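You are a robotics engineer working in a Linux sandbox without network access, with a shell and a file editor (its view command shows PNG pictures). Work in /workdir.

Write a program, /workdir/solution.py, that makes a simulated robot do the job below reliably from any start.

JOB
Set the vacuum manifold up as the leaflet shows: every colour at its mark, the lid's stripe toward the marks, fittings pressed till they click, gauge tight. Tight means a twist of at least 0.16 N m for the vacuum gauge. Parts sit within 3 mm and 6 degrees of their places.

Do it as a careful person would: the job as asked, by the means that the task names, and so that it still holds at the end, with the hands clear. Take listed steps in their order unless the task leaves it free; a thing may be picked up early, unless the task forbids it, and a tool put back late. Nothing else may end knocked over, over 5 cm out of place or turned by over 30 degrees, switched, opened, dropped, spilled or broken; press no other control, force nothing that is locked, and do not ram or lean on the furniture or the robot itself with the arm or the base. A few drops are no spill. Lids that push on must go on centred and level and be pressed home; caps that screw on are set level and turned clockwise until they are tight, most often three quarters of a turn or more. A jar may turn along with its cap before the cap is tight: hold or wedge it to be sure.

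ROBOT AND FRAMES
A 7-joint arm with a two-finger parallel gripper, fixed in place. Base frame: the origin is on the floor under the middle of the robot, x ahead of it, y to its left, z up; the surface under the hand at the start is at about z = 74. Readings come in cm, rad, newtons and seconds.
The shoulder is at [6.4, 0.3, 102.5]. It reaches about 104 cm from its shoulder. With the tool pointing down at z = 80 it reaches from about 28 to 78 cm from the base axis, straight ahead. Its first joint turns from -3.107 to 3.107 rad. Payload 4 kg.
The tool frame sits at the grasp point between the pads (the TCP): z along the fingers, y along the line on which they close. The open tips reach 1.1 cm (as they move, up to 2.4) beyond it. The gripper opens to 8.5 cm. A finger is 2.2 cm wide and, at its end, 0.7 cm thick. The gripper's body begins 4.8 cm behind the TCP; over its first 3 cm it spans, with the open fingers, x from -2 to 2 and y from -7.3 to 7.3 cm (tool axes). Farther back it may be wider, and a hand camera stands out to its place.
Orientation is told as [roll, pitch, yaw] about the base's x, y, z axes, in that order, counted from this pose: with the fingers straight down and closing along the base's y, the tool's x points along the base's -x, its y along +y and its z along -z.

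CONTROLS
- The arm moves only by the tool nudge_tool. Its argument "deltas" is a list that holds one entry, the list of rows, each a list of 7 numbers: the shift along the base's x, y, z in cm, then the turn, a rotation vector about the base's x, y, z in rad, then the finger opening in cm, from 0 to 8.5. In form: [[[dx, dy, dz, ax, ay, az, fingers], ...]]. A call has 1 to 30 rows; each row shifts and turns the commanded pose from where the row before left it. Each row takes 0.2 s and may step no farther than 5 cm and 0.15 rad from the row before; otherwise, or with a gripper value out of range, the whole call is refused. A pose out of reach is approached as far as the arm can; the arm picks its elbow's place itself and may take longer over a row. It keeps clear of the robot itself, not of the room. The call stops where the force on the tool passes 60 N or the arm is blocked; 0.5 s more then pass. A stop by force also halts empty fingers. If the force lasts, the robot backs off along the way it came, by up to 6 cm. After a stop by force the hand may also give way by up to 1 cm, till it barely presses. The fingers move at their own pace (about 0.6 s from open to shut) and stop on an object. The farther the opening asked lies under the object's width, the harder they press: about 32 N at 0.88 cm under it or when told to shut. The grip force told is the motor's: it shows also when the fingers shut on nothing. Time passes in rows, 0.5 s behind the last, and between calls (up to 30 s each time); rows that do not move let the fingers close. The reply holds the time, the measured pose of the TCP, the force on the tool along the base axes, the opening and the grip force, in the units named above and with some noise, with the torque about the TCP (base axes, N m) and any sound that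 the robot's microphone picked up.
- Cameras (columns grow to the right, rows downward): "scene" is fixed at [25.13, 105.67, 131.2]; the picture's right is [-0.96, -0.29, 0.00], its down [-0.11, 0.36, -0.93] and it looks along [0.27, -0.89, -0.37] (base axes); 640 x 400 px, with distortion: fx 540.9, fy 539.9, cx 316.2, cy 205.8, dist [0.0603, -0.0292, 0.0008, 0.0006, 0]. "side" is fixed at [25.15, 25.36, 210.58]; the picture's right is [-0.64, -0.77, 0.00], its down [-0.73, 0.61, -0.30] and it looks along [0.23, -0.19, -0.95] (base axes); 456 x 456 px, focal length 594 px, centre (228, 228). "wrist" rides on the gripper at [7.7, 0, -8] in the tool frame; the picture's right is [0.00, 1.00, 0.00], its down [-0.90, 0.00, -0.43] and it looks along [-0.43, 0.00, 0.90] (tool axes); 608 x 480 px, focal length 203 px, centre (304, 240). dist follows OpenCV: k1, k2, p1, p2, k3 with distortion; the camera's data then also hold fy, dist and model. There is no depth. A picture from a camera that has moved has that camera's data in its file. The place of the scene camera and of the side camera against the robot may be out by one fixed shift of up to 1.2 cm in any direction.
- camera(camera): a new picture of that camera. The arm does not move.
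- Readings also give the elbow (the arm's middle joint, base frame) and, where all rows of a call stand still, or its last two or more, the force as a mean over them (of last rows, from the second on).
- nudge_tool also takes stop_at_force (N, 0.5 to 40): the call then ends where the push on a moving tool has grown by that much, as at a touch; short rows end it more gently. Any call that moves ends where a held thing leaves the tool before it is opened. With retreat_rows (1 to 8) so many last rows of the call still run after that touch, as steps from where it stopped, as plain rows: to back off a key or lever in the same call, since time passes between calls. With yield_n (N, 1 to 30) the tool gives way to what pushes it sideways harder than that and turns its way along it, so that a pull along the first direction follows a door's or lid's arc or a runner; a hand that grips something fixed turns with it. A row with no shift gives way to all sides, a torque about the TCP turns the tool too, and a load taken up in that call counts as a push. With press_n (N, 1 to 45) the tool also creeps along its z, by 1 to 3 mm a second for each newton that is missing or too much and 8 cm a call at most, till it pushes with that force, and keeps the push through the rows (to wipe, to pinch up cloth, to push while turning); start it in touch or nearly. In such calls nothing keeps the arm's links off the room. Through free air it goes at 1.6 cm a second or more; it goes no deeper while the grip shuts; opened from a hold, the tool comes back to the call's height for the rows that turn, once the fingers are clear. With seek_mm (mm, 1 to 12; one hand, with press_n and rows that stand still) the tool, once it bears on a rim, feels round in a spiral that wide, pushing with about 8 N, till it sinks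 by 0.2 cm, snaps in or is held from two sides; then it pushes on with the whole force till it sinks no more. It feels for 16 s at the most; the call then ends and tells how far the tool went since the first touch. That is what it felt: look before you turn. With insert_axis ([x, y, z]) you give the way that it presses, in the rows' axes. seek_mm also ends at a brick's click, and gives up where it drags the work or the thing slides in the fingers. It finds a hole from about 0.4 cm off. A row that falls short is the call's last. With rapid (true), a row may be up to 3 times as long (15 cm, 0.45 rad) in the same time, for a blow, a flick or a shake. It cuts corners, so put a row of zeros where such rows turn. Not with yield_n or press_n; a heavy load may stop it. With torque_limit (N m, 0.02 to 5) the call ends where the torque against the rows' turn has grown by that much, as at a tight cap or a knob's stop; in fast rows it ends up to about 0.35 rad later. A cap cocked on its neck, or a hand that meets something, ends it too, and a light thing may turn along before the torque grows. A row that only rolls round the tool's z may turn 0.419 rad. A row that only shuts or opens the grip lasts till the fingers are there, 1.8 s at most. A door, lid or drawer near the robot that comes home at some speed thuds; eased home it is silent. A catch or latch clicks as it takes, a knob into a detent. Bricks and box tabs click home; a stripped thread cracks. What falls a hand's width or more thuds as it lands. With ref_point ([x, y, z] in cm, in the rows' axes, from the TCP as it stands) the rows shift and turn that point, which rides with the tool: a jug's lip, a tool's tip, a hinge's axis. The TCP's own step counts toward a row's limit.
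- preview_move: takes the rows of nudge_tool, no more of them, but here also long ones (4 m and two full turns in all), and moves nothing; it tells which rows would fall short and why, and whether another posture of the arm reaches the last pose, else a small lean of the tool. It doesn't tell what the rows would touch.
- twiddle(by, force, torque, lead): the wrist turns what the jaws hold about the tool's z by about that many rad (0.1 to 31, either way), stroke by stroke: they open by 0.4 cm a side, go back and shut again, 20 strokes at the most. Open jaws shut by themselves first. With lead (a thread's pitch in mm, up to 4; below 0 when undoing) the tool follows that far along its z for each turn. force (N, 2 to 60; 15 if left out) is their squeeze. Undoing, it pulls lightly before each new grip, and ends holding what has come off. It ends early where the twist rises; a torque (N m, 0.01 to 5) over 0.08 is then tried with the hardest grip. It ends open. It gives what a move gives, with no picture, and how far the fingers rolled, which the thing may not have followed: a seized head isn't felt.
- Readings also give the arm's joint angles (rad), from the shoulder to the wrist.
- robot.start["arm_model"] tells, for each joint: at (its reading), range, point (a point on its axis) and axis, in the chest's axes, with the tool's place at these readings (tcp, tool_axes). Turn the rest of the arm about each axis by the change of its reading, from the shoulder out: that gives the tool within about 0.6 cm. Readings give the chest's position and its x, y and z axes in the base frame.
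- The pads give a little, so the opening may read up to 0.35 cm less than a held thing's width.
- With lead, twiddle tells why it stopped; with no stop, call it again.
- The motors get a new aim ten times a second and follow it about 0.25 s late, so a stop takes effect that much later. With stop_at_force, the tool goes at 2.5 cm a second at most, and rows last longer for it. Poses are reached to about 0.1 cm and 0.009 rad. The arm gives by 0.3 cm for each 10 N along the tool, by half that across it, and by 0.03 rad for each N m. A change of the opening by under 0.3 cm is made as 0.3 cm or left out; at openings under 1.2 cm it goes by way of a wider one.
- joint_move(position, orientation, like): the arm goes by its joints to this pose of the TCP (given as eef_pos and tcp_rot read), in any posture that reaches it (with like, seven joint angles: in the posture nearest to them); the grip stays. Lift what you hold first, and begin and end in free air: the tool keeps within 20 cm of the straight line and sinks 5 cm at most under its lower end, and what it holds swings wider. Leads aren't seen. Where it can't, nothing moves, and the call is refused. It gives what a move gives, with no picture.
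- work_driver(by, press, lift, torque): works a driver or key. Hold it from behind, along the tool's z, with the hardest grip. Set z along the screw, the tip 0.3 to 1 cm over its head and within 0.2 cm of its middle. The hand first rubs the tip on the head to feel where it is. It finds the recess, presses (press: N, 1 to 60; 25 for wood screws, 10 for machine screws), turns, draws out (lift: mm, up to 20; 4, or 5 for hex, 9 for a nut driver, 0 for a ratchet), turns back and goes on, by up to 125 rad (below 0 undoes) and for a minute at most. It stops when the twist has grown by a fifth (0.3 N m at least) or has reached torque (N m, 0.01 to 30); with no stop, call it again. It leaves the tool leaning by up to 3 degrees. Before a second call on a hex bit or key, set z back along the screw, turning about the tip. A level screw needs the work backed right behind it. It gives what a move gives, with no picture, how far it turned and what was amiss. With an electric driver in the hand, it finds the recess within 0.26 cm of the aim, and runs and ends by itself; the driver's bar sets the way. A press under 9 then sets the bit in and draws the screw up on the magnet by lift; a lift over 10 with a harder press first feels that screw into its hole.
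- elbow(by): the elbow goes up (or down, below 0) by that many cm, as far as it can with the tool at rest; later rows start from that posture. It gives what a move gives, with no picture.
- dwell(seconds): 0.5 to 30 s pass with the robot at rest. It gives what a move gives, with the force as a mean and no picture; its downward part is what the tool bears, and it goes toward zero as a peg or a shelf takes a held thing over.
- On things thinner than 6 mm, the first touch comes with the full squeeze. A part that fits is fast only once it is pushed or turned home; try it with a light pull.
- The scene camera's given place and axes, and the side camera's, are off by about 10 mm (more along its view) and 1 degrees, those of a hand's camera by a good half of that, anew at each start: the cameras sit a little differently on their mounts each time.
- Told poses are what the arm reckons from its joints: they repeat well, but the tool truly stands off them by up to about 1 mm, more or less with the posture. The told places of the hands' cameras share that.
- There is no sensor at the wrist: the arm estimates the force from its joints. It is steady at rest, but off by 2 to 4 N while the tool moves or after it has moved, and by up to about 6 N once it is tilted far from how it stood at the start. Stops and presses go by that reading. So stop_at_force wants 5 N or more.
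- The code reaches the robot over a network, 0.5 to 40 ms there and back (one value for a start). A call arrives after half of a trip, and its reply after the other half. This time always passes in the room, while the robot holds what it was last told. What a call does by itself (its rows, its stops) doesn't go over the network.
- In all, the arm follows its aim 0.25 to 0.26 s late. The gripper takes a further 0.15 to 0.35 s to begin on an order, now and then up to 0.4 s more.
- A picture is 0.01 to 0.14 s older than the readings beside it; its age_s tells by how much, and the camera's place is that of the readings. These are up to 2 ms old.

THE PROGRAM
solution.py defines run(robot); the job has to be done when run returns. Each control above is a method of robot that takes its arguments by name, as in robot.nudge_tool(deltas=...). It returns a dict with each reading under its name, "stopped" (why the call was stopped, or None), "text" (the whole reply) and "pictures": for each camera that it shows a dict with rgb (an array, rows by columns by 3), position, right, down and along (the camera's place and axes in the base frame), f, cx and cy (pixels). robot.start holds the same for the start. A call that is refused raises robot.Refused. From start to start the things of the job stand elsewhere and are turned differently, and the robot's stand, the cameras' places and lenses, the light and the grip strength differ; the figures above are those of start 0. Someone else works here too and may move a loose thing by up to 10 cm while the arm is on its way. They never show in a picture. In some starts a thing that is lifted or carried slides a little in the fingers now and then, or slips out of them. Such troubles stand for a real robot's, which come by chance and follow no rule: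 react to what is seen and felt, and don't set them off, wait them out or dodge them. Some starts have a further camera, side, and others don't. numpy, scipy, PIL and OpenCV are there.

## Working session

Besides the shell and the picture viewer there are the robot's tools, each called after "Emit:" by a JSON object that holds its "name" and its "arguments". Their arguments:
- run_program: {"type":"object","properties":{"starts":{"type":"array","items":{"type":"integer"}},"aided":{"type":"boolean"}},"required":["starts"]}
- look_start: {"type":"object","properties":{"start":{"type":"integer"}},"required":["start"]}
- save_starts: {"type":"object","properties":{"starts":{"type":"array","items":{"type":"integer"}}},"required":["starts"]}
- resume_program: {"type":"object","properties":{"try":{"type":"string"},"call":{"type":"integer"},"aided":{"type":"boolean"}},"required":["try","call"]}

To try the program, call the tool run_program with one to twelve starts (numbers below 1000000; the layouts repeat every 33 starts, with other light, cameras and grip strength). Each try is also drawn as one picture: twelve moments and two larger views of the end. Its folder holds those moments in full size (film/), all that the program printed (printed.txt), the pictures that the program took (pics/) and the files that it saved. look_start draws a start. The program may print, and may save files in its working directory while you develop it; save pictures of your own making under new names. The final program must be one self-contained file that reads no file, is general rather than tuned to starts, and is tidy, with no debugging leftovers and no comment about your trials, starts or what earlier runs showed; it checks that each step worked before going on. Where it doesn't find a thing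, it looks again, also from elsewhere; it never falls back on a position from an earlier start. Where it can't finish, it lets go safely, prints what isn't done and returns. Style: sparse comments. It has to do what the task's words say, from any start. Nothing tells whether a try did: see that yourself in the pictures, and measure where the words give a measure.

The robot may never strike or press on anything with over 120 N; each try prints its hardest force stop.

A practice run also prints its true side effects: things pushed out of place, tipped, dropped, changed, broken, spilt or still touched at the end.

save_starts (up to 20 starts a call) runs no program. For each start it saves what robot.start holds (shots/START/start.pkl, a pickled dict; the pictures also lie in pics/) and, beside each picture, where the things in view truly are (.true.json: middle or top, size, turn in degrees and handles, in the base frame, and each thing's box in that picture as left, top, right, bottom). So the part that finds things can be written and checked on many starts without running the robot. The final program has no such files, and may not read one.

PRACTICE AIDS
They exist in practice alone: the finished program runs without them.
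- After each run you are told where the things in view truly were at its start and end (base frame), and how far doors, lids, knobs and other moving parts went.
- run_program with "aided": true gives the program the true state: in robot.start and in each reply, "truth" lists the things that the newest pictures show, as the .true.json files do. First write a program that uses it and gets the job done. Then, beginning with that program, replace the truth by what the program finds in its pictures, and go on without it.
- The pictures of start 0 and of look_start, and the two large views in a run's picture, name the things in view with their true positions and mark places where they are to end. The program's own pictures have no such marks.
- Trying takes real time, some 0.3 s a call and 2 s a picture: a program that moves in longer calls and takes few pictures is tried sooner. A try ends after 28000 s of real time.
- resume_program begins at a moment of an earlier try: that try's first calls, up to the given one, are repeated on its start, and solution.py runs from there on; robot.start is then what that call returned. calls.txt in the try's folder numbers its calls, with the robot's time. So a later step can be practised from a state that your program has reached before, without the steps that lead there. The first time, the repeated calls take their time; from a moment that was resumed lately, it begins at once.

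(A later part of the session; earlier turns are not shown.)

```bash
cd /workdir; ls; wc -l src/*; cat dev/mk.sh; cat dev/cl.py
```

```text
__pycache__
dev
lg.sh
mont.py
pics
pr.sh
runs
shots
sm.sh
solution.py
src
start0
tr.py
v
vp.py
    88 src/a_head.py
   110 src/b_const.py
   268 src/c_vision.py
   329 src/d_models.py
   179 src/e_arm.py
   378 src/f_find.py
   387 src/g_job.py
   351 src/h_steps.py
  2090 total
#!/bin/bash
# mk.sh UPTO [resume state]
cd /workdir/dev; R=None; [ -n "$2" ] && R="'$(ls /workdir/runs/$2*/state_$3.pkl)'"
(cat ../src/[a-y]_*.py; echo "UPTO=$1; RESUME=$R"; cat z_dbg.py ${RUN:-z_run.py}) > /workdir/solution.py; python3 -m py_compile /workdir/solution.py
"""offline clearing simulation: which small parts can be taken, in which order"""
from rl import *
from tf import short
import time,lib
def clear(j,label,draw_to=None):
    sc=j.scene; t0=time.time()
    for st in sc.steps[:4]:
        for t in st: t.pose=t.seat.pose; t.done=True
    q=postures(HOME,np.zeros(1))[0]; j.arm.q=q[np.abs(q[:,4]).argmin()]; j.arm.aim=j.arm.pose=HOME; j.arm.opening=OPEN
    line=[]; todo=[t for t in sc.stopcocks+[sc.plug]+sc.columns if t.pose]
    for t in sc.stopcocks:
        if not t.pose: t.pose=t.seat.pose; t.done=True; line.append('?'+short(t))
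    while todo:
        for kind in ('d','s'):
            for t in todo:
                if t in sc.columns and not t.seat.ready and t.upright: ok=j.takes(t,t.grips()) if kind=='d' else None
                elif kind=='d': ok=any(j.choose(t,t.grips(),g.target()) for g in j.goals(t)[:1])
                else: ok=j.takes(t,t.spare_grips()) and j.choose(t,t.spare_grips(),Target(j.rests(t)))
                if ok: break
            if ok: break
        if not ok: break
        line.append(short(t)+('' if kind=='d' else '(s)')); todo.remove(t)
        if t.seat.ready: t.pose=t.seat.pose; t.done=True
        else: t.pose=None
    print(label,'%.0fs'%(time.time()-t0),' '.join(line),'| STUCK' if todo else '',[(short(t),sc.parts_tray.pose.inv()(t.centre).round(1).tolist(),(t.pose.R[:,2]@sc.parts_tray.pose.R).round(2).tolist()) for t in todo] or '',flush=True)
    return todo
def get(name):
    f=f'/workdir/v/sc_{name}.pkl'
    j=Run('027_start7').job(0)
    if not os.path.exists(f):
        if name.startswith('010'):
            from tf import scene; V,sc=scene(int(name.split('start')[1]),True)
        else:
            from sv import survey; sc=survey(name)[1].scene
        pickle.dump(({t.name:t.pose and (t.pose.p,t.pose.R) for t in sc.things},sc.ground.__dict__),open(f,'wb'))
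    d,g=pickle.load(open(f,'rb')); j.scene=Scene(); j.scene.ground=Ground.__new__(Ground); j.scene.ground.__dict__=g
    for t in j.scene.things: t.pose=d[t.name] and Pose(*d[t.name])
    return j
if __name__=='__main__':
    for a in sys.argv[1:]: clear(get(a),a)
```

```bash
cd /workdir; cat src/a_head.py src/b_const.py src/d_models.py
```

```text
"""Sets up the vacuum manifold: gauge, rack, tubes, lid, stopcocks and plug, filter columns."""
import re
from collections import Counter
from copy import copy
from functools import lru_cache, reduce
from itertools import combinations, islice, product

import cv2
import numpy as np
from scipy.ndimage import maximum_filter
from scipy.optimize import least_squares
from scipy.spatial import ConvexHull
from scipy.spatial.transform import Rotation

PI = np.pi
X, Y, Z = np.eye(3)
DOWN = np.diag([-1.0, 1.0, -1.0])
deg = np.radians


def unit(v):
    v = np.asarray(v, float)
    return v / np.linalg.norm(v)


def turn(w):
    return cv2.Rodrigues(np.asarray(w, float))[0]


def rotvec(R):
    return Rotation.from_matrix(R).as_rotvec()


def wrap(a):
    return (a + PI) % (2 * PI) - PI


def heading(v):
    return np.arctan2(v[1], v[0])


def level(angle):
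    return np.array([np.cos(angle), np.sin(angle), 0.0])


def between(a, b):
    return np.arccos(np.clip(unit(a) @ unit(b), -1, 1))


def align(a, b):
    """The shortest rotation that takes direction a to direction b."""
    c = np.cross(a, b)
    n = np.linalg.norm(c)
    return turn(c / n * between(a, b)) if n > 1e-9 else np.eye(3)


class Pose:
    def __init__(self, p=(0, 0, 0), R=np.eye(3)):
        self.p, self.R = np.array(p, float), np.array(R, float)

    def __call__(self, points):
        return np.asarray(points, float) @ self.R.T + self.p

    def __mul__(self, other):
        return Pose(self(other.p), self.R @ other.R)

    def __add__(self, shift):
        return Pose(self.p + shift, self.R)

    def inv(self):
        return Pose(-self.p @ self.R, self.R.T)

    def moved(self, twist):
        """Shifted by twist[:3] and turned about its origin by twist[3:], both in the outer axes."""
        return Pose(self.p + twist[:3], turn(twist[3:]) @ self.R)

    def twist_to(self, other):
        return np.r_[other.p - self.p, rotvec(other.R @ self.R.T)]

    @property
    def yaw(self):
        return heading(self.R[:, 0])


def flat(p, yaw=0.0):
    return Pose(p, turn(Z * yaw))


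# ---------------------------------------------------------------- the hand (tool frame, cm)

TABLE = 74.0
GIVE = 0.2  # floors count as this much lower, so that a finger may come nearer to them than to other things


def ring(radius, z, x=0.0, y=0.0, n=20):
    a = np.arange(n) * 2 * PI / n
    radius *= 1 + (PI / n) ** 2 / 3
    return np.c_[x + radius * np.cos(a), y + radius * np.sin(a), np.full(n, z)]


def corners(lo, hi):
    return np.unique([[x, y, z] for x in (lo[0], hi[0]) for y in (lo[1], hi[1]) for z in (lo[2], hi[2])], axis=0)


def lattice(*axes):
    return np.stack(np.meshgrid(*axes, indexing="ij"), -1)


def finger_tip(opening):
    return np.sqrt(5.749 ** 2 - (opening / 2 - 0.57) ** 2) - 3.3


def finger_solids(opening):
    """Convex pieces that cover the fingers and the palm."""
    w, tip = opening / 2, finger_tip(opening)
    half = [corners((-1.1, w, tip - 3.75), (1.1, w + 0.7, tip)),
            corners((-0.75, w + 0.7, tip - 3.75), (0.75, w + 1.33, tip - 0.55)),
            np.r_[corners((-1.4, w + 0.2, tip - 4.9), (1.4, w + 1.6, tip - 3.6)), corners((-1.4, w + 2.0, tip - 5.7), (1.4, w + 3.1, tip - 4.5))],
            np.r_[corners((-1.95, w + 0.1, tip - 5.0), (1.95, w + 1.4, tip - 3.85)), corners((-1.95, 0.7, -8.3), (1.95, 1.9, -7.2))],
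            np.r_[corners((-1.2, w + 1.9, tip - 5.7), (1.2, w + 3.2, tip - 4.5)), corners((-1.2, 3.0, -9.0), (1.2, w / 2 + 5.2, -7.0))]]
    palm = np.r_[corners((-1.9, -1.9, -4.8), (1.9, 1.9, -4.8)), corners((-3.2, -4.0, -9), (3.2, 4.0, -7.8))]
    return half + [solid * (1, -1, 1) for solid in half] + [palm]


WRIST_SOLIDS = [np.r_[ring(4.0, -8.5, n=12), ring(4.6, -15, n=12), ring(4.6, -35, n=12)],
                corners((6.0, -2.2, -11.5), (10.2, 2.2, -7.0)), corners((3, -1.5, -13), (9, 1.5, -10)),
                corners((3, -4.8, -17.5), (8.3, 4.8, -13.7)), corners((-5.7, -2, -14.2), (-3, 2, -10.8))]


def skin(solid, spacing):
    """Points spread over the surface of a convex solid."""
    points = []
    for a, b, c in solid[ConvexHull(solid).simplices]:
        n = int(max(np.linalg.norm(b - a), np.linalg.norm(c - a), np.linalg.norm(c - b)) / spacing * 2) + 1
        i, j = np.nonzero(np.add.outer(np.arange(n + 1), np.arange(n + 1)) <= n)
        points.append(a + np.outer(i / n, b - a) + np.outer(j / n, c - a))
    points = np.concatenate([solid] + points)
    return np.r_[solid, points[np.unique(np.round(points / spacing), axis=0, return_index=True)[1]]]


@lru_cache(None)
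def hand_points(opening):
    """Points on the finger ends, and points on the rest of the hand."""
    solids = finger_solids(opening)
    ends = [solids[k] for k in (0, 1, 5, 6)]
    rest = [solids[k] for k in (2, 3, 4, 7, 8, 9, 10)] + WRIST_SOLIDS
    return np.concatenate([skin(s, 0.4) for s in ends]), np.concatenate([skin(s, 1.0 if s[:, 2].min() > -12 else 1.8) for s in rest])


class Box:
    def __init__(self, pose, lo, hi):
        self.pose, self.half = pose * Pose(np.add(lo, hi) / 2), np.abs(np.subtract(hi, lo)) / 2
        reach = np.abs(self.pose.R) @ self.half
        self.lo, self.hi = self.pose.p - reach, self.pose.p + reach

    def outside(self, local):
        return np.abs(local) - self.half

    def distance(self, points):
        d = self.outside((points - self.pose.p) @ self.pose.R)
        return np.sqrt(np.maximum(d, 0) ** 2 @ np.ones(d.shape[-1])) + np.minimum(reduce(np.maximum, d.T).T, 0)

    def hides(self, points, eye):
        o = (eye - self.pose.p) @ self.pose.R
        d = (points - eye) @ self.pose.R + 1e-9
        a, b = (-self.half - o) / d, (self.half - o) / d
        near, far = reduce(np.maximum, np.minimum(a, b).T).T, reduce(np.minimum, np.maximum(a, b).T).T
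        return (near < far) & (near < 0.985) & (far > 0)


class Rod(Box):
    def __init__(self, pose, z0, z1, radius):
        super().__init__(pose, (-radius, -radius, z0), (radius, radius, z1))

    def outside(self, local):
        return np.stack([np.hypot(local[..., 0], local[..., 1]), np.abs(local[..., 2])], -1) - self.half[1:]


class Obstacles:
    def __init__(self, solids, floor=TABLE - GIVE):
        self.solids, self.floor = solids, floor
        self.lo, self.hi = (np.reshape([getattr(s, end) for s in solids], (-1, 3)) for end in ("lo", "hi"))

    def gap(self, points, cap=1.5):
        """How far the points keep from the table and the solids, up to the cap."""
        gap = min(cap, points[:, 2].min() - self.floor)
        for k in np.nonzero(((self.lo < points.max(0) + cap) & (self.hi > points.min(0) - cap)).all(1))[0]:
            near = points[points[:, 2] < self.hi[k, 2] + cap]
            near = near[((near > self.lo[k] - cap) & (near < self.hi[k] + cap)).all(1)]
            if len(near):
                gap = min(gap, self.solids[k].distance(near).min())
        return gap

    def hand_gap(self, pose, opening, cap=1.5):
        ends, rest = hand_points(round(opening, 1))
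        return min(self.gap(pose(ends), cap), self.gap(pose(rest), cap + 0.25) - 0.25)


# ---------------------------------------------------------------- the things (cm; round parts: origin at the tip, z to the top)

ORDER = ["red", "yellow", "green", "dark", "blue", "purple"]
COLOURS = [c for c in ORDER if c != "dark"]
PLACES = (np.arange(6) - 2.5) * 3.3
MARK_Y, MARK_Z, RIM_Z, GAUGE_PORT = -4.5, 0.82, 10.2, np.array([16.0, 0.0, 7.1])
LIP, LID_TOP, PORT_TOP, LUER = 0.6, 1.87, 2.67, 0.78
TANK_FLOOR, RACK_TOP, TAB_TOP, TRAY_TOP = 1.35, 2.6, 7.88, 1.05
SIGHT_ANGLES = np.linspace(0, PI, 37)


def patch(x, y, z, half_x, half_y, kind, **more):
    return Shape(corners((x - half_x, y - half_y, z), (x + half_x, y + half_y, z)), kind, normal=Z, **more)


def hole(radius, x, y, z, on):
    return Shape(ring(radius, z, x, y), "darker", normal=Z, on=on)


def grid(x0, x1, y0, y1):
    return np.array([(x, y) for x in np.arange(x0, x1 + 0.01, 0.5) for y in np.arange(y0, y1 + 0.01, 0.5)])


def border(x0, x1, y0, y1):
    return np.r_[grid(x0, x0, y0, y1), grid(x1, x1, y0, y1), grid(x0, x1, y0, y0), grid(x0, x1, y1, y1)]


def samples(colour, *drums, ends=()):
    """Points on and beside drums (kind, z0, z1, radius), x toward the eye, with the surface that is wanted (+) or not wanted (-) there.
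    Each has a weight for every angle between the axis and the eye."""
    rows = [(kind, sign, point, face) for kind, sign, radius, z, face in ends for point in ring(radius, z, n=6)]
    for kind, z0, z1, r in drums:
        for z in np.linspace(z0 + 0.2, z1 - 0.2, 3 if r > 0.3 else 1):
            own = 1.0 if kind == colour else 0.6
            for side in (-1, 1) if kind != "any" else ():
                rows += [(kind, own, (0.8 * r, side * 0.6 * r, z), 0), (kind, -own * 0.7, (0, side * (r + 0.3), z), 0)]
            rows += [(colour, -1.0, (r, 0, z), 0)] * (kind != colour)
    rows += [(colour, -1.0, (0, 0, z), 0) for z in (drums[0][1] - 0.5, drums[-1][2] + 0.5)]
    kinds, signs, points, faces = (np.array(column) for column in zip(*rows))
    sin, cos = np.sin(SIGHT_ANGLES), np.cos(SIGHT_ANGLES)
    weights = np.c_[np.hypot(sin, 0.1), ramp(cos, 0.1, 0.5), ramp(-cos, 0.1, 0.5)][:, faces] * np.abs(signs)
    x, y, z = np.moveaxis(points + np.arange(0.15, 8, 0.1)[:, None, None, None] * np.c_[sin, 0 * sin, cos][:, None], -1, 0)
    for _, z0, z1, r in drums:
        weights *= ~((z > z0) & (z < z1) & (np.hypot(x, y) < 0.97 * r)).any(0)
    return [(kind, signs[kinds == kind] > 0, points[kinds == kind], weights[:, kinds == kind]) for kind in np.unique(kinds)]


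MARKS = [patch(x, MARK_Y, MARK_Z, 1.04, 0.74, c) for x, c in zip(PLACES, ORDER)]
BAR_HOLES = (np.arange(5) - 2) * 4.2
BARS = [(0.0, 1.2, 2.27), (8.0, 1.55, 4.45), (16.0, 1.55, 3.95)]
HOLDERS = [(-8.5, 6.0, 1.27, 2.25, 0.27), (-8.2, -3.0, 2.06, 2.46, 0.5)]


class Grip:
    """A way to take a thing: the tool's pose in the thing's frame, the width between the pads, how deep they reach, and a cost."""

    def __init__(self, end, along, closing, width, contact, cost):
        self.pose = Pose(end - finger_tip(width) * along, np.c_[np.cross(closing, along), closing, along])
        self.width, self.contact, self.cost = width, contact, cost


def round_grips(thing, lows, high, frame=Pose()):
    """Grips whose pads touch a round thing's sides from the height `low` upward."""
    up = (thing.pose * frame).R[2]
    standing = abs(up[2]) > 0.9
    rolls = [(a, 0) for a in range(0, 360, 15)] if standing else [(np.degrees(heading(up)) + a, abs(a) / 30) for a in (0, -15, 15, -30, 30)]
    grips = []
    for (roll, roll_cost), slant, (rank, low) in product(rolls, deg([0.01, 8, 16, 25, 35, 45, 53, 60, 68, 78, 89]), enumerate(lows)):
        out, sin, cos = level(deg(roll)), np.sin(slant), np.cos(slant)
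        along, across = -cos * Z - sin * out, sin * Z - cos * out
        if along @ up > -0.35:
            continue
        best = max(0.8, (1.1 + min(high - low, 1.5) / 2 * sin) * cos)
        for depth in [best] + [d for d in (thing.radius - 0.13, thing.radius - 0.26) if d < best and not standing]:
            corner = low + min(depth * sin / cos, (2.2 - depth * cos) / sin)
            touch = min(corner + depth * cos / sin, high) - low
            cost = roll_cost + 0.15 * rank + 2 * max(0, 0.5 - depth) + max(0, 1 - touch) + slant + 0.5 * max(0, 0.6 + along @ up)
            for side in (1, -1) if touch > 0.72 else ():
                end = corner * Z - depth * out - 1.1 * across
                closing = frame.R @ np.cross(along, across) * side
                grips.append(Grip(frame(end), frame.R @ along, closing, thing.width, touch if standing else depth, cost + 0.5 * sin * (side < 0)))
    ledges = thing.ledges()

    def clear(grip):
        x, y, z = grip.pose.inv()(ledges).T
        return not np.any((abs(x) < 1.12) & (abs(y) > grip.width / 2 + 0.05) & (z < finger_tip(grip.width) + 0.02))

    return [grip for grip in grips if clear(grip)]


def lengthwise_grips(thing):
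    up = thing.pose.R[2]
    grips = []
    for roll, offset, depth, side in product((0, -20, 20, -40, 40), (0, -0.4, 0.4, -0.7, 0.7), (0.15, 0.3), (1, -1)) if abs(up[2]) < 0.7 else ():
        along = -level(heading(up) + deg(roll))
        end = thing.length / 2 * Z + min(thing.radius - depth, 0.8) * along + offset * np.cross(Z, along)
        grips.append(Grip(end, along, Z * side, thing.length, 0.8, 1.2 + abs(roll) / 60 + abs(offset) + depth))
    return grips


def flat_grips(normal, width, top, points, own=()):
    """Grips on two flat faces, with the pads' ends a little below the points."""
    grips = []
    for point, lean, side in product(points, deg(np.arange(-63, 64, 7)), (1, -1)):
        along = turn(normal * lean) @ -Z
        end = np.array(point) + along * (1.1 - 1.1 * abs(np.sin(lean))) / np.cos(lean)
        grips.append(Grip(end, along, normal * side, width, top - point[2] + 1.1, abs(lean) + 0.15 * abs(point[0]) + 0.2 * (point[2] - points[0][2])))
    return [grip for grip in grips if not own or Obstacles(own, -99).hand_gap(grip.pose, width + 1) > 0.3]


class Thing:
    """Something on the table: its picture model, its solid body, and how it can rest."""

    length, radius, pivot, keys = 0.0, 0.0, (0, 0, 0), ()
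    colour, spin, least, sure, pitches, facing = None, 1e-4, 0.33, 0.2, (90, 0, -20, 20), 180

    def __init__(self, name):
        self.name, self.pose, self.merit, self.seat, self.fast, self.done = name, None, 0.0, None, False, False

    def rides_on(self, other):
        return self is other or self.done and self.seat.parent.rides_on(other)

    def stays(self, pose):
        return bool(self.pose) and np.linalg.norm(pose(self.pivot) - self.centre) < 1

    def solids(self, pose):
        return [Rod(pose, 0, 0.8, 0.2), Rod(pose, 0.8, self.length, self.radius)]

    def opaque(self, pose):
        return self.solids(pose)

    def hull(self):
        return np.concatenate([skin(shape.points, 1.0) for shape in self.model if shape.normal is None])

    def ledges(self):
        """Points that stand out from the grip zone and must stay out from between the pads."""
        return np.zeros((0, 3))

    def grips(self):
        """Ways to take a round thing across its axis, with the hand toward its top."""
        return round_grips(self, self.lows, self.high)

    def top_grips(self):
        return [grip for grip in self.grips() if grip.pose.R[2, 2] < -0.999]

    def spare_grips(self):
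        """Further ways to take it, good enough to lay it elsewhere."""
        lows = [self.length - self.high + 0.2] + list(np.arange(self.length - self.high + 1, self.length - 2.5, 1.2))
        over = Pose((0, 0, self.length), DOWN)
        return round_grips(self, lows, self.length - 0.9, over) + lengthwise_grips(self) + self.grips()

    @property
    def centre(self):
        return self.pose(self.pivot)

    @property
    def upright(self):
        return self.pose.R[2, 2] > 0.93


class Stopcock(Thing):
    length, radius, pivot, spin = 3.2, 0.61, (0, 0, 1.55), 0.3
    width, lows, high = 1.15, (2.32,), 3.2
    least, sure, pitches = 0.45, 0.35, (90, -90, 0, -30, 30, 62)
    slots = [(BARS[0][0], y, 1.5) for y in BAR_HOLES]

    def __init__(self, colour):
        super().__init__(colour + " stopcock")
        self.colour, self.keys = colour, [(colour, self.pivot)]
        self.model = [drum("pale", 0, 0.8, 0.2), drum(colour, 0.8, 2.25, 0.61), drum("pale", 2.25, 3.2, 0.575),
                      Shape(corners((0.5, -0.1, 0.92), (1.17, 0.1, 2.25)), colour), hole(0.23, 0, 0, 3.2, on=2)]
        self.samples = samples(colour, ("pale", 0.2, 0.8, 0.2), (colour, 0.8, 2.25, 0.6), ("pale", 2.25, 3.2, 0.57),
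                               ends=[("pale", 0.25, 0.42, 3.2, 1), ("pale", -0.15, 0.03, 3.2, 1)])

    def solids(self, pose):
        return super().solids(pose) + [Box(pose, (0, -0.1, 0.9), (1.2, 0.1, 2.25))]

    def ledges(self):
        return lattice([0.8, 1.17], [0], [0.95, 1.4, 1.85, 2.25]).reshape(-1, 3)


class Column(Thing):
    length, radius, pivot, least = 7.0, 0.76, (0, 0, 4.5), 0.42
    width, lows, high = 1.5, (3.4, 4.2, 2.6, 4.9, 1.8), 6.8
    slots = [(BARS[1][0], y, 1.4) for y in BAR_HOLES]

    def __init__(self, colour):
        super().__init__(colour + " column")
        self.colour, self.keys = colour, [(colour, (0, 0, 5.6))]
        tip = Shape(np.r_[ring(0.09, 0.02), ring(0.18, 0.18), ring(0.19, 0.8)], "pale")
        self.model = [tip, drum("pale", 0.8, 1.24, 0.32, 0.73), drum("pale", 1.24, 4.3, 0.74), drum(colour, 4.3, 6.5, 0.755), drum(colour, 6.78, 7.0, 0.95)]
        self.samples = samples(colour, ("pale", 0.2, 0.8, 0.2), ("pale", 1.2, 4.3, 0.74), (colour, 4.3, 6.9, 0.75),
                               ends=[(colour, 0.5, 0.8, 7.0, 1)])

    def solids(self, pose):
        return super().solids(pose) + [Rod(pose, 6.75, 7.0, 0.95)]

    def ledges(self):
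        return ring(0.95, 6.8)

    def top_grips(self):
        return [Grip(5.4 * Z, -Z, level(a), 1.9, 1.5, 0.0) for a in deg(np.arange(0, 360, 15))]

    def grips(self):
        return self.top_grips() if self.upright else super().grips()


class Tube(Thing):
    length, radius, pivot, least = 7.6, 0.78, (0, 0, 5.5), 0.28
    width, lows, high = 1.56, (5.7, 6.45, 4.7), 7.6
    slots = [(BARS[2][0], y, 1.4) for y in BAR_HOLES]

    def __init__(self, colour):
        super().__init__(colour + " tube")
        self.colour, self.keys = colour, [(colour, (0, 0, 6.2))]
        self.model = [drum("any", 0.3, 5.08, 0.77, weight=0.3), drum(colour, 5.08, 7.37, 0.78), drum("any", 7.37, 7.6, 0.77, weight=0.5)]
        self.samples = samples(colour, ("any", 2.5, 4.7, 0.77), (colour, 5.08, 7.37, 0.78))

    def solids(self, pose):
        return [Rod(pose, 0, self.length, self.radius)]


class Plug(Thing):
    length, radius, pivot, colour, least = 2.4, 0.6, (0, 0, 1.6), "dark", 0.45
    width, lows, high = 1.2, (1.35, 1.6), 2.4
    slots = [(*HOLDERS[0][:2], 1.45)]
    keys, pitches, samples = [("dark", pivot)], Stopcock.pitches, samples("dark", ("dark", 0.2, 0.8, 0.2), ("dark", 0.8, 2.4, 0.6))
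    model = [drum("dark", 0, 0.8, 0.2), drum("dark", 0.8, 2.4, 0.6)]


class Gauge(Thing):
    length, radius, pivot, least = 3.9, 2.05, (0, 0, 2.85), 0.42
    width, lows, high = 4.15, (2.0, 2.6), 3.9
    slots = [(*HOLDERS[1][:2], 1.3)]
    keys, pitches = [("pale", (0, 0, 3.9)), ("brass", (0, 0, 0.9)), ("dark", pivot)], (90, -90, -65, -40, 0, 42)
    model = [drum("dark", 1.8, 3.9, 2.02), Shape(ring(1.84, 3.9), "lighter", normal=Z, on=0), drum("brass", 0, 1.8, 0.39, 0.5, weight=0.7)]
    samples = samples("dark", ("dark", 1.8, 3.9, 2.02), ends=[("pale", 2, 1.3, 3.9, 1), ("pale", -1.5, 2.2, 3.8, 1), ("dark", 1, 1.5, 1.8, 2), ("brass", 1, 0.2, 0.3, 2)])

    def solids(self, pose):
        return [Rod(pose, 0, 1.8, 0.45), Rod(pose, 1.8, self.length, self.radius)]


class Rack(Thing):
    pivot, spin, least = (0, 0, 1.5), 0.2, 0.25
    model = [Shape(corners((-10.48, -2.22, 0), (10.48, 2.22, RACK_TOP)), "dark", weight=0.5),
             Shape(corners((-0.27, -1.16, RACK_TOP), (0.27, 1.16, TAB_TOP)), "darker", on=0, weight=0.5)] + [hole(0.87, x, 0, RACK_TOP, on=0) for x in PLACES]
    probes = [("dark", 3.3, 0.5, grid(-10, 10, -1.5, 1.5)), ("dark", 3.3, 0.7, np.c_[PLACES, np.zeros(6)]), ("dark", 3.3, -1, border(-12.5, 12.5, -4.5, 4.5)),
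              ("pale", 3.3, -1, grid(-10, 10, -1.5, 1.5)), ("table", 3.3, -1, grid(-10, 10, -1.5, 1.5))]
    floor = 0.7

    def solids(self, pose):
        return [Box(pose, (-10.52, -2.25, 0), (10.52, 2.25, RACK_TOP)), Box(pose, (-0.3, -1.16, 0), (0.3, 1.16, TAB_TOP))]

    def grips(self):
        return flat_grips(X, 0.65, TAB_TOP, [(0, 0, TAB_TOP - depth) for depth in (1.5, 0.55)])

    def spare_grips(self):
        return self.grips() + flat_grips(Y, 4.5, RACK_TOP, [(x, 0, 1.55) for x in (-8, -5.5, -3, 3, 5.5, 8)], self.solids(Pose())[1:])


class Lid(Thing):
    pivot, spin, least, sure = (0, 0, LID_TOP), 0.1, 0.5, 0.33
    model = [patch(0, 0, LID_TOP, 11.1, 2.88, "pale"), patch(0, -2.195, LID_TOP, 9.88, 0.275, "orange", on=0)] + [hole(0.22, x, 0, PORT_TOP, on=0) for x in PLACES]
    probes = [("orange", 2.9, 2, grid(-9.5, 9.5, -2.2, -2.2)), ("pale", 2.9, 1, grid(-10.5, 10.5, -1, 2)), ("pale", 2.9, -1, border(-12.5, 12.5, -4.5, 4.5))]
    floor = TRAY_TOP

    def hull(self):
        return skin(corners((-11.2, -2.9, 0), (11.2, 2.9, PORT_TOP)), 1.0)

    def solids(self, pose):
        return [Box(pose, (-11.2, -2.9, 0), (11.2, 2.9, LID_TOP))] + [Rod(pose * Pose((x, 0, 0)), 0, PORT_TOP, 0.6) for x in PLACES]

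    def grips(self):
        return flat_grips(Y, 5.8, LID_TOP, [(x, 0, 1.85) for x in (0, -2.5, 2.5, -5, 5)])

    spare_grips = grips


class PartsTray(Thing):
    model = [Shape(corners((-4.95, -11.5, 0), (20, 11.5, 1.0)), "darker")] + [patch(x, 0, z, w, 10.56, "lighter", on=0) for x, w, z in BARS]
    model += [hole(r, x, y, z, on=0) for (x, w, z), r in zip(BARS, (0.23, 0.8)) for y in BAR_HOLES]
    probes = [("pale", z, 0.7, grid(x - 1, x + 1, -10, 10)) for x, w, z in BARS]
    probes += [("grey", 1, 0.4, grid(x - 1, x + 1, -10, 10)) for x in (-3, 4, 12)] + [("table", 0.5, 1, border(-6.5, 21.5, -13, 13))]
    floor = 0.0

    def solids(self, pose):
        return [Box(pose, (-5, -11.5, 0), (20, 11.5, TRAY_TOP - GIVE))] + self.opaque(pose)

    def opaque(self, pose):
        return [Box(pose, (x - w, -10.6, 0), (x + w, 10.6, z)) for x, w, z in BARS]


class LidTray(Thing):
    model = [Shape(corners((-13.52, -12.52, 0), (13.52, 12.52, 1.0)), "darker")]
    model += [s for x, y, w, z, r in HOLDERS for s in (patch(x, y, z, w, w, "lighter", on=0), hole(r, x, y, z, on=0))]
    probes = [("grey", 1, 1, border(-12.5, 12.5, -11.5, 11.5)), ("table", 0.5, 1, border(-15, 15, -14, 14)),
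              ("table", 0.5, -3, grid(-13, 13, -12, 12))]
    probes += [("pale", z, 0.2, grid(x - w + 0.3, x + w - 0.3, y - w + 0.3, y + w - 0.3)) for x, y, w, z, r in HOLDERS]
    floor = 0.0

    def solids(self, pose):
        return [Box(pose, (-13.55, -12.55, 0), (13.55, 12.55, TRAY_TOP - GIVE))] + self.opaque(pose)

    def opaque(self, pose):
        return [Box(pose, (x - w, y - w, 0), (x + w, y + w, z)) for x, y, w, z, r in HOLDERS]


class Leaflet(Thing):
    model, floor, facing = None, 0.0, 45
    probes = [("pale", 0.5, 1, grid(0.5, 8, -20, 20)), ("table", 0, 1, grid(-3, -0.5, -22, 22)), ("table", 0, -1, grid(0.5, 8, -20, 20)),
              ("table", 0, 0.3, np.r_[grid(0, 1.5, -25, -22), grid(0, 1.5, 22, 25)])]

    def solids(self, pose):
        return [Box(pose * Pose(R=turn(Y * deg(22))), (-0.5, -23, -1), (14, 23, 32))]


class Tank(Thing):
    model = [patch(3.185, -0.325, 0.8, 15.385, 5.385, "lighter", weight=0.2), patch(16.0, 0, 5.9, 1.95, 1.95, "dark"), hole(0.44, *GAUGE_PORT, on=1)]
    model += [Shape(mark.points, mark.kind, Z, on=0) for mark in MARKS]

    def solids(self, pose):
        walls = [Box(pose, (-11.2, s * 2.4, 0), (11.2, s * 2.9, RIM_Z)) for s in (-1, 1)]
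        walls += [Box(pose, (s * 10.7, -2.9, 0), (s * 11.2, 2.9, RIM_Z)) for s in (-1, 1)]
        return walls + self.opaque(pose) + [Box(pose, (11.2, -2, 0), (18, 5, 5.9))]

    def opaque(self, pose):
        return [Box(pose, (14, -2, 0), (18, 2, 5.9)), Box(pose, (15.1, -0.9, 0), (16.9, 0.9, 7.1)), Box(pose, (-12.5, -5.9, 0), (18.6, 5.2, MARK_Z))]
```

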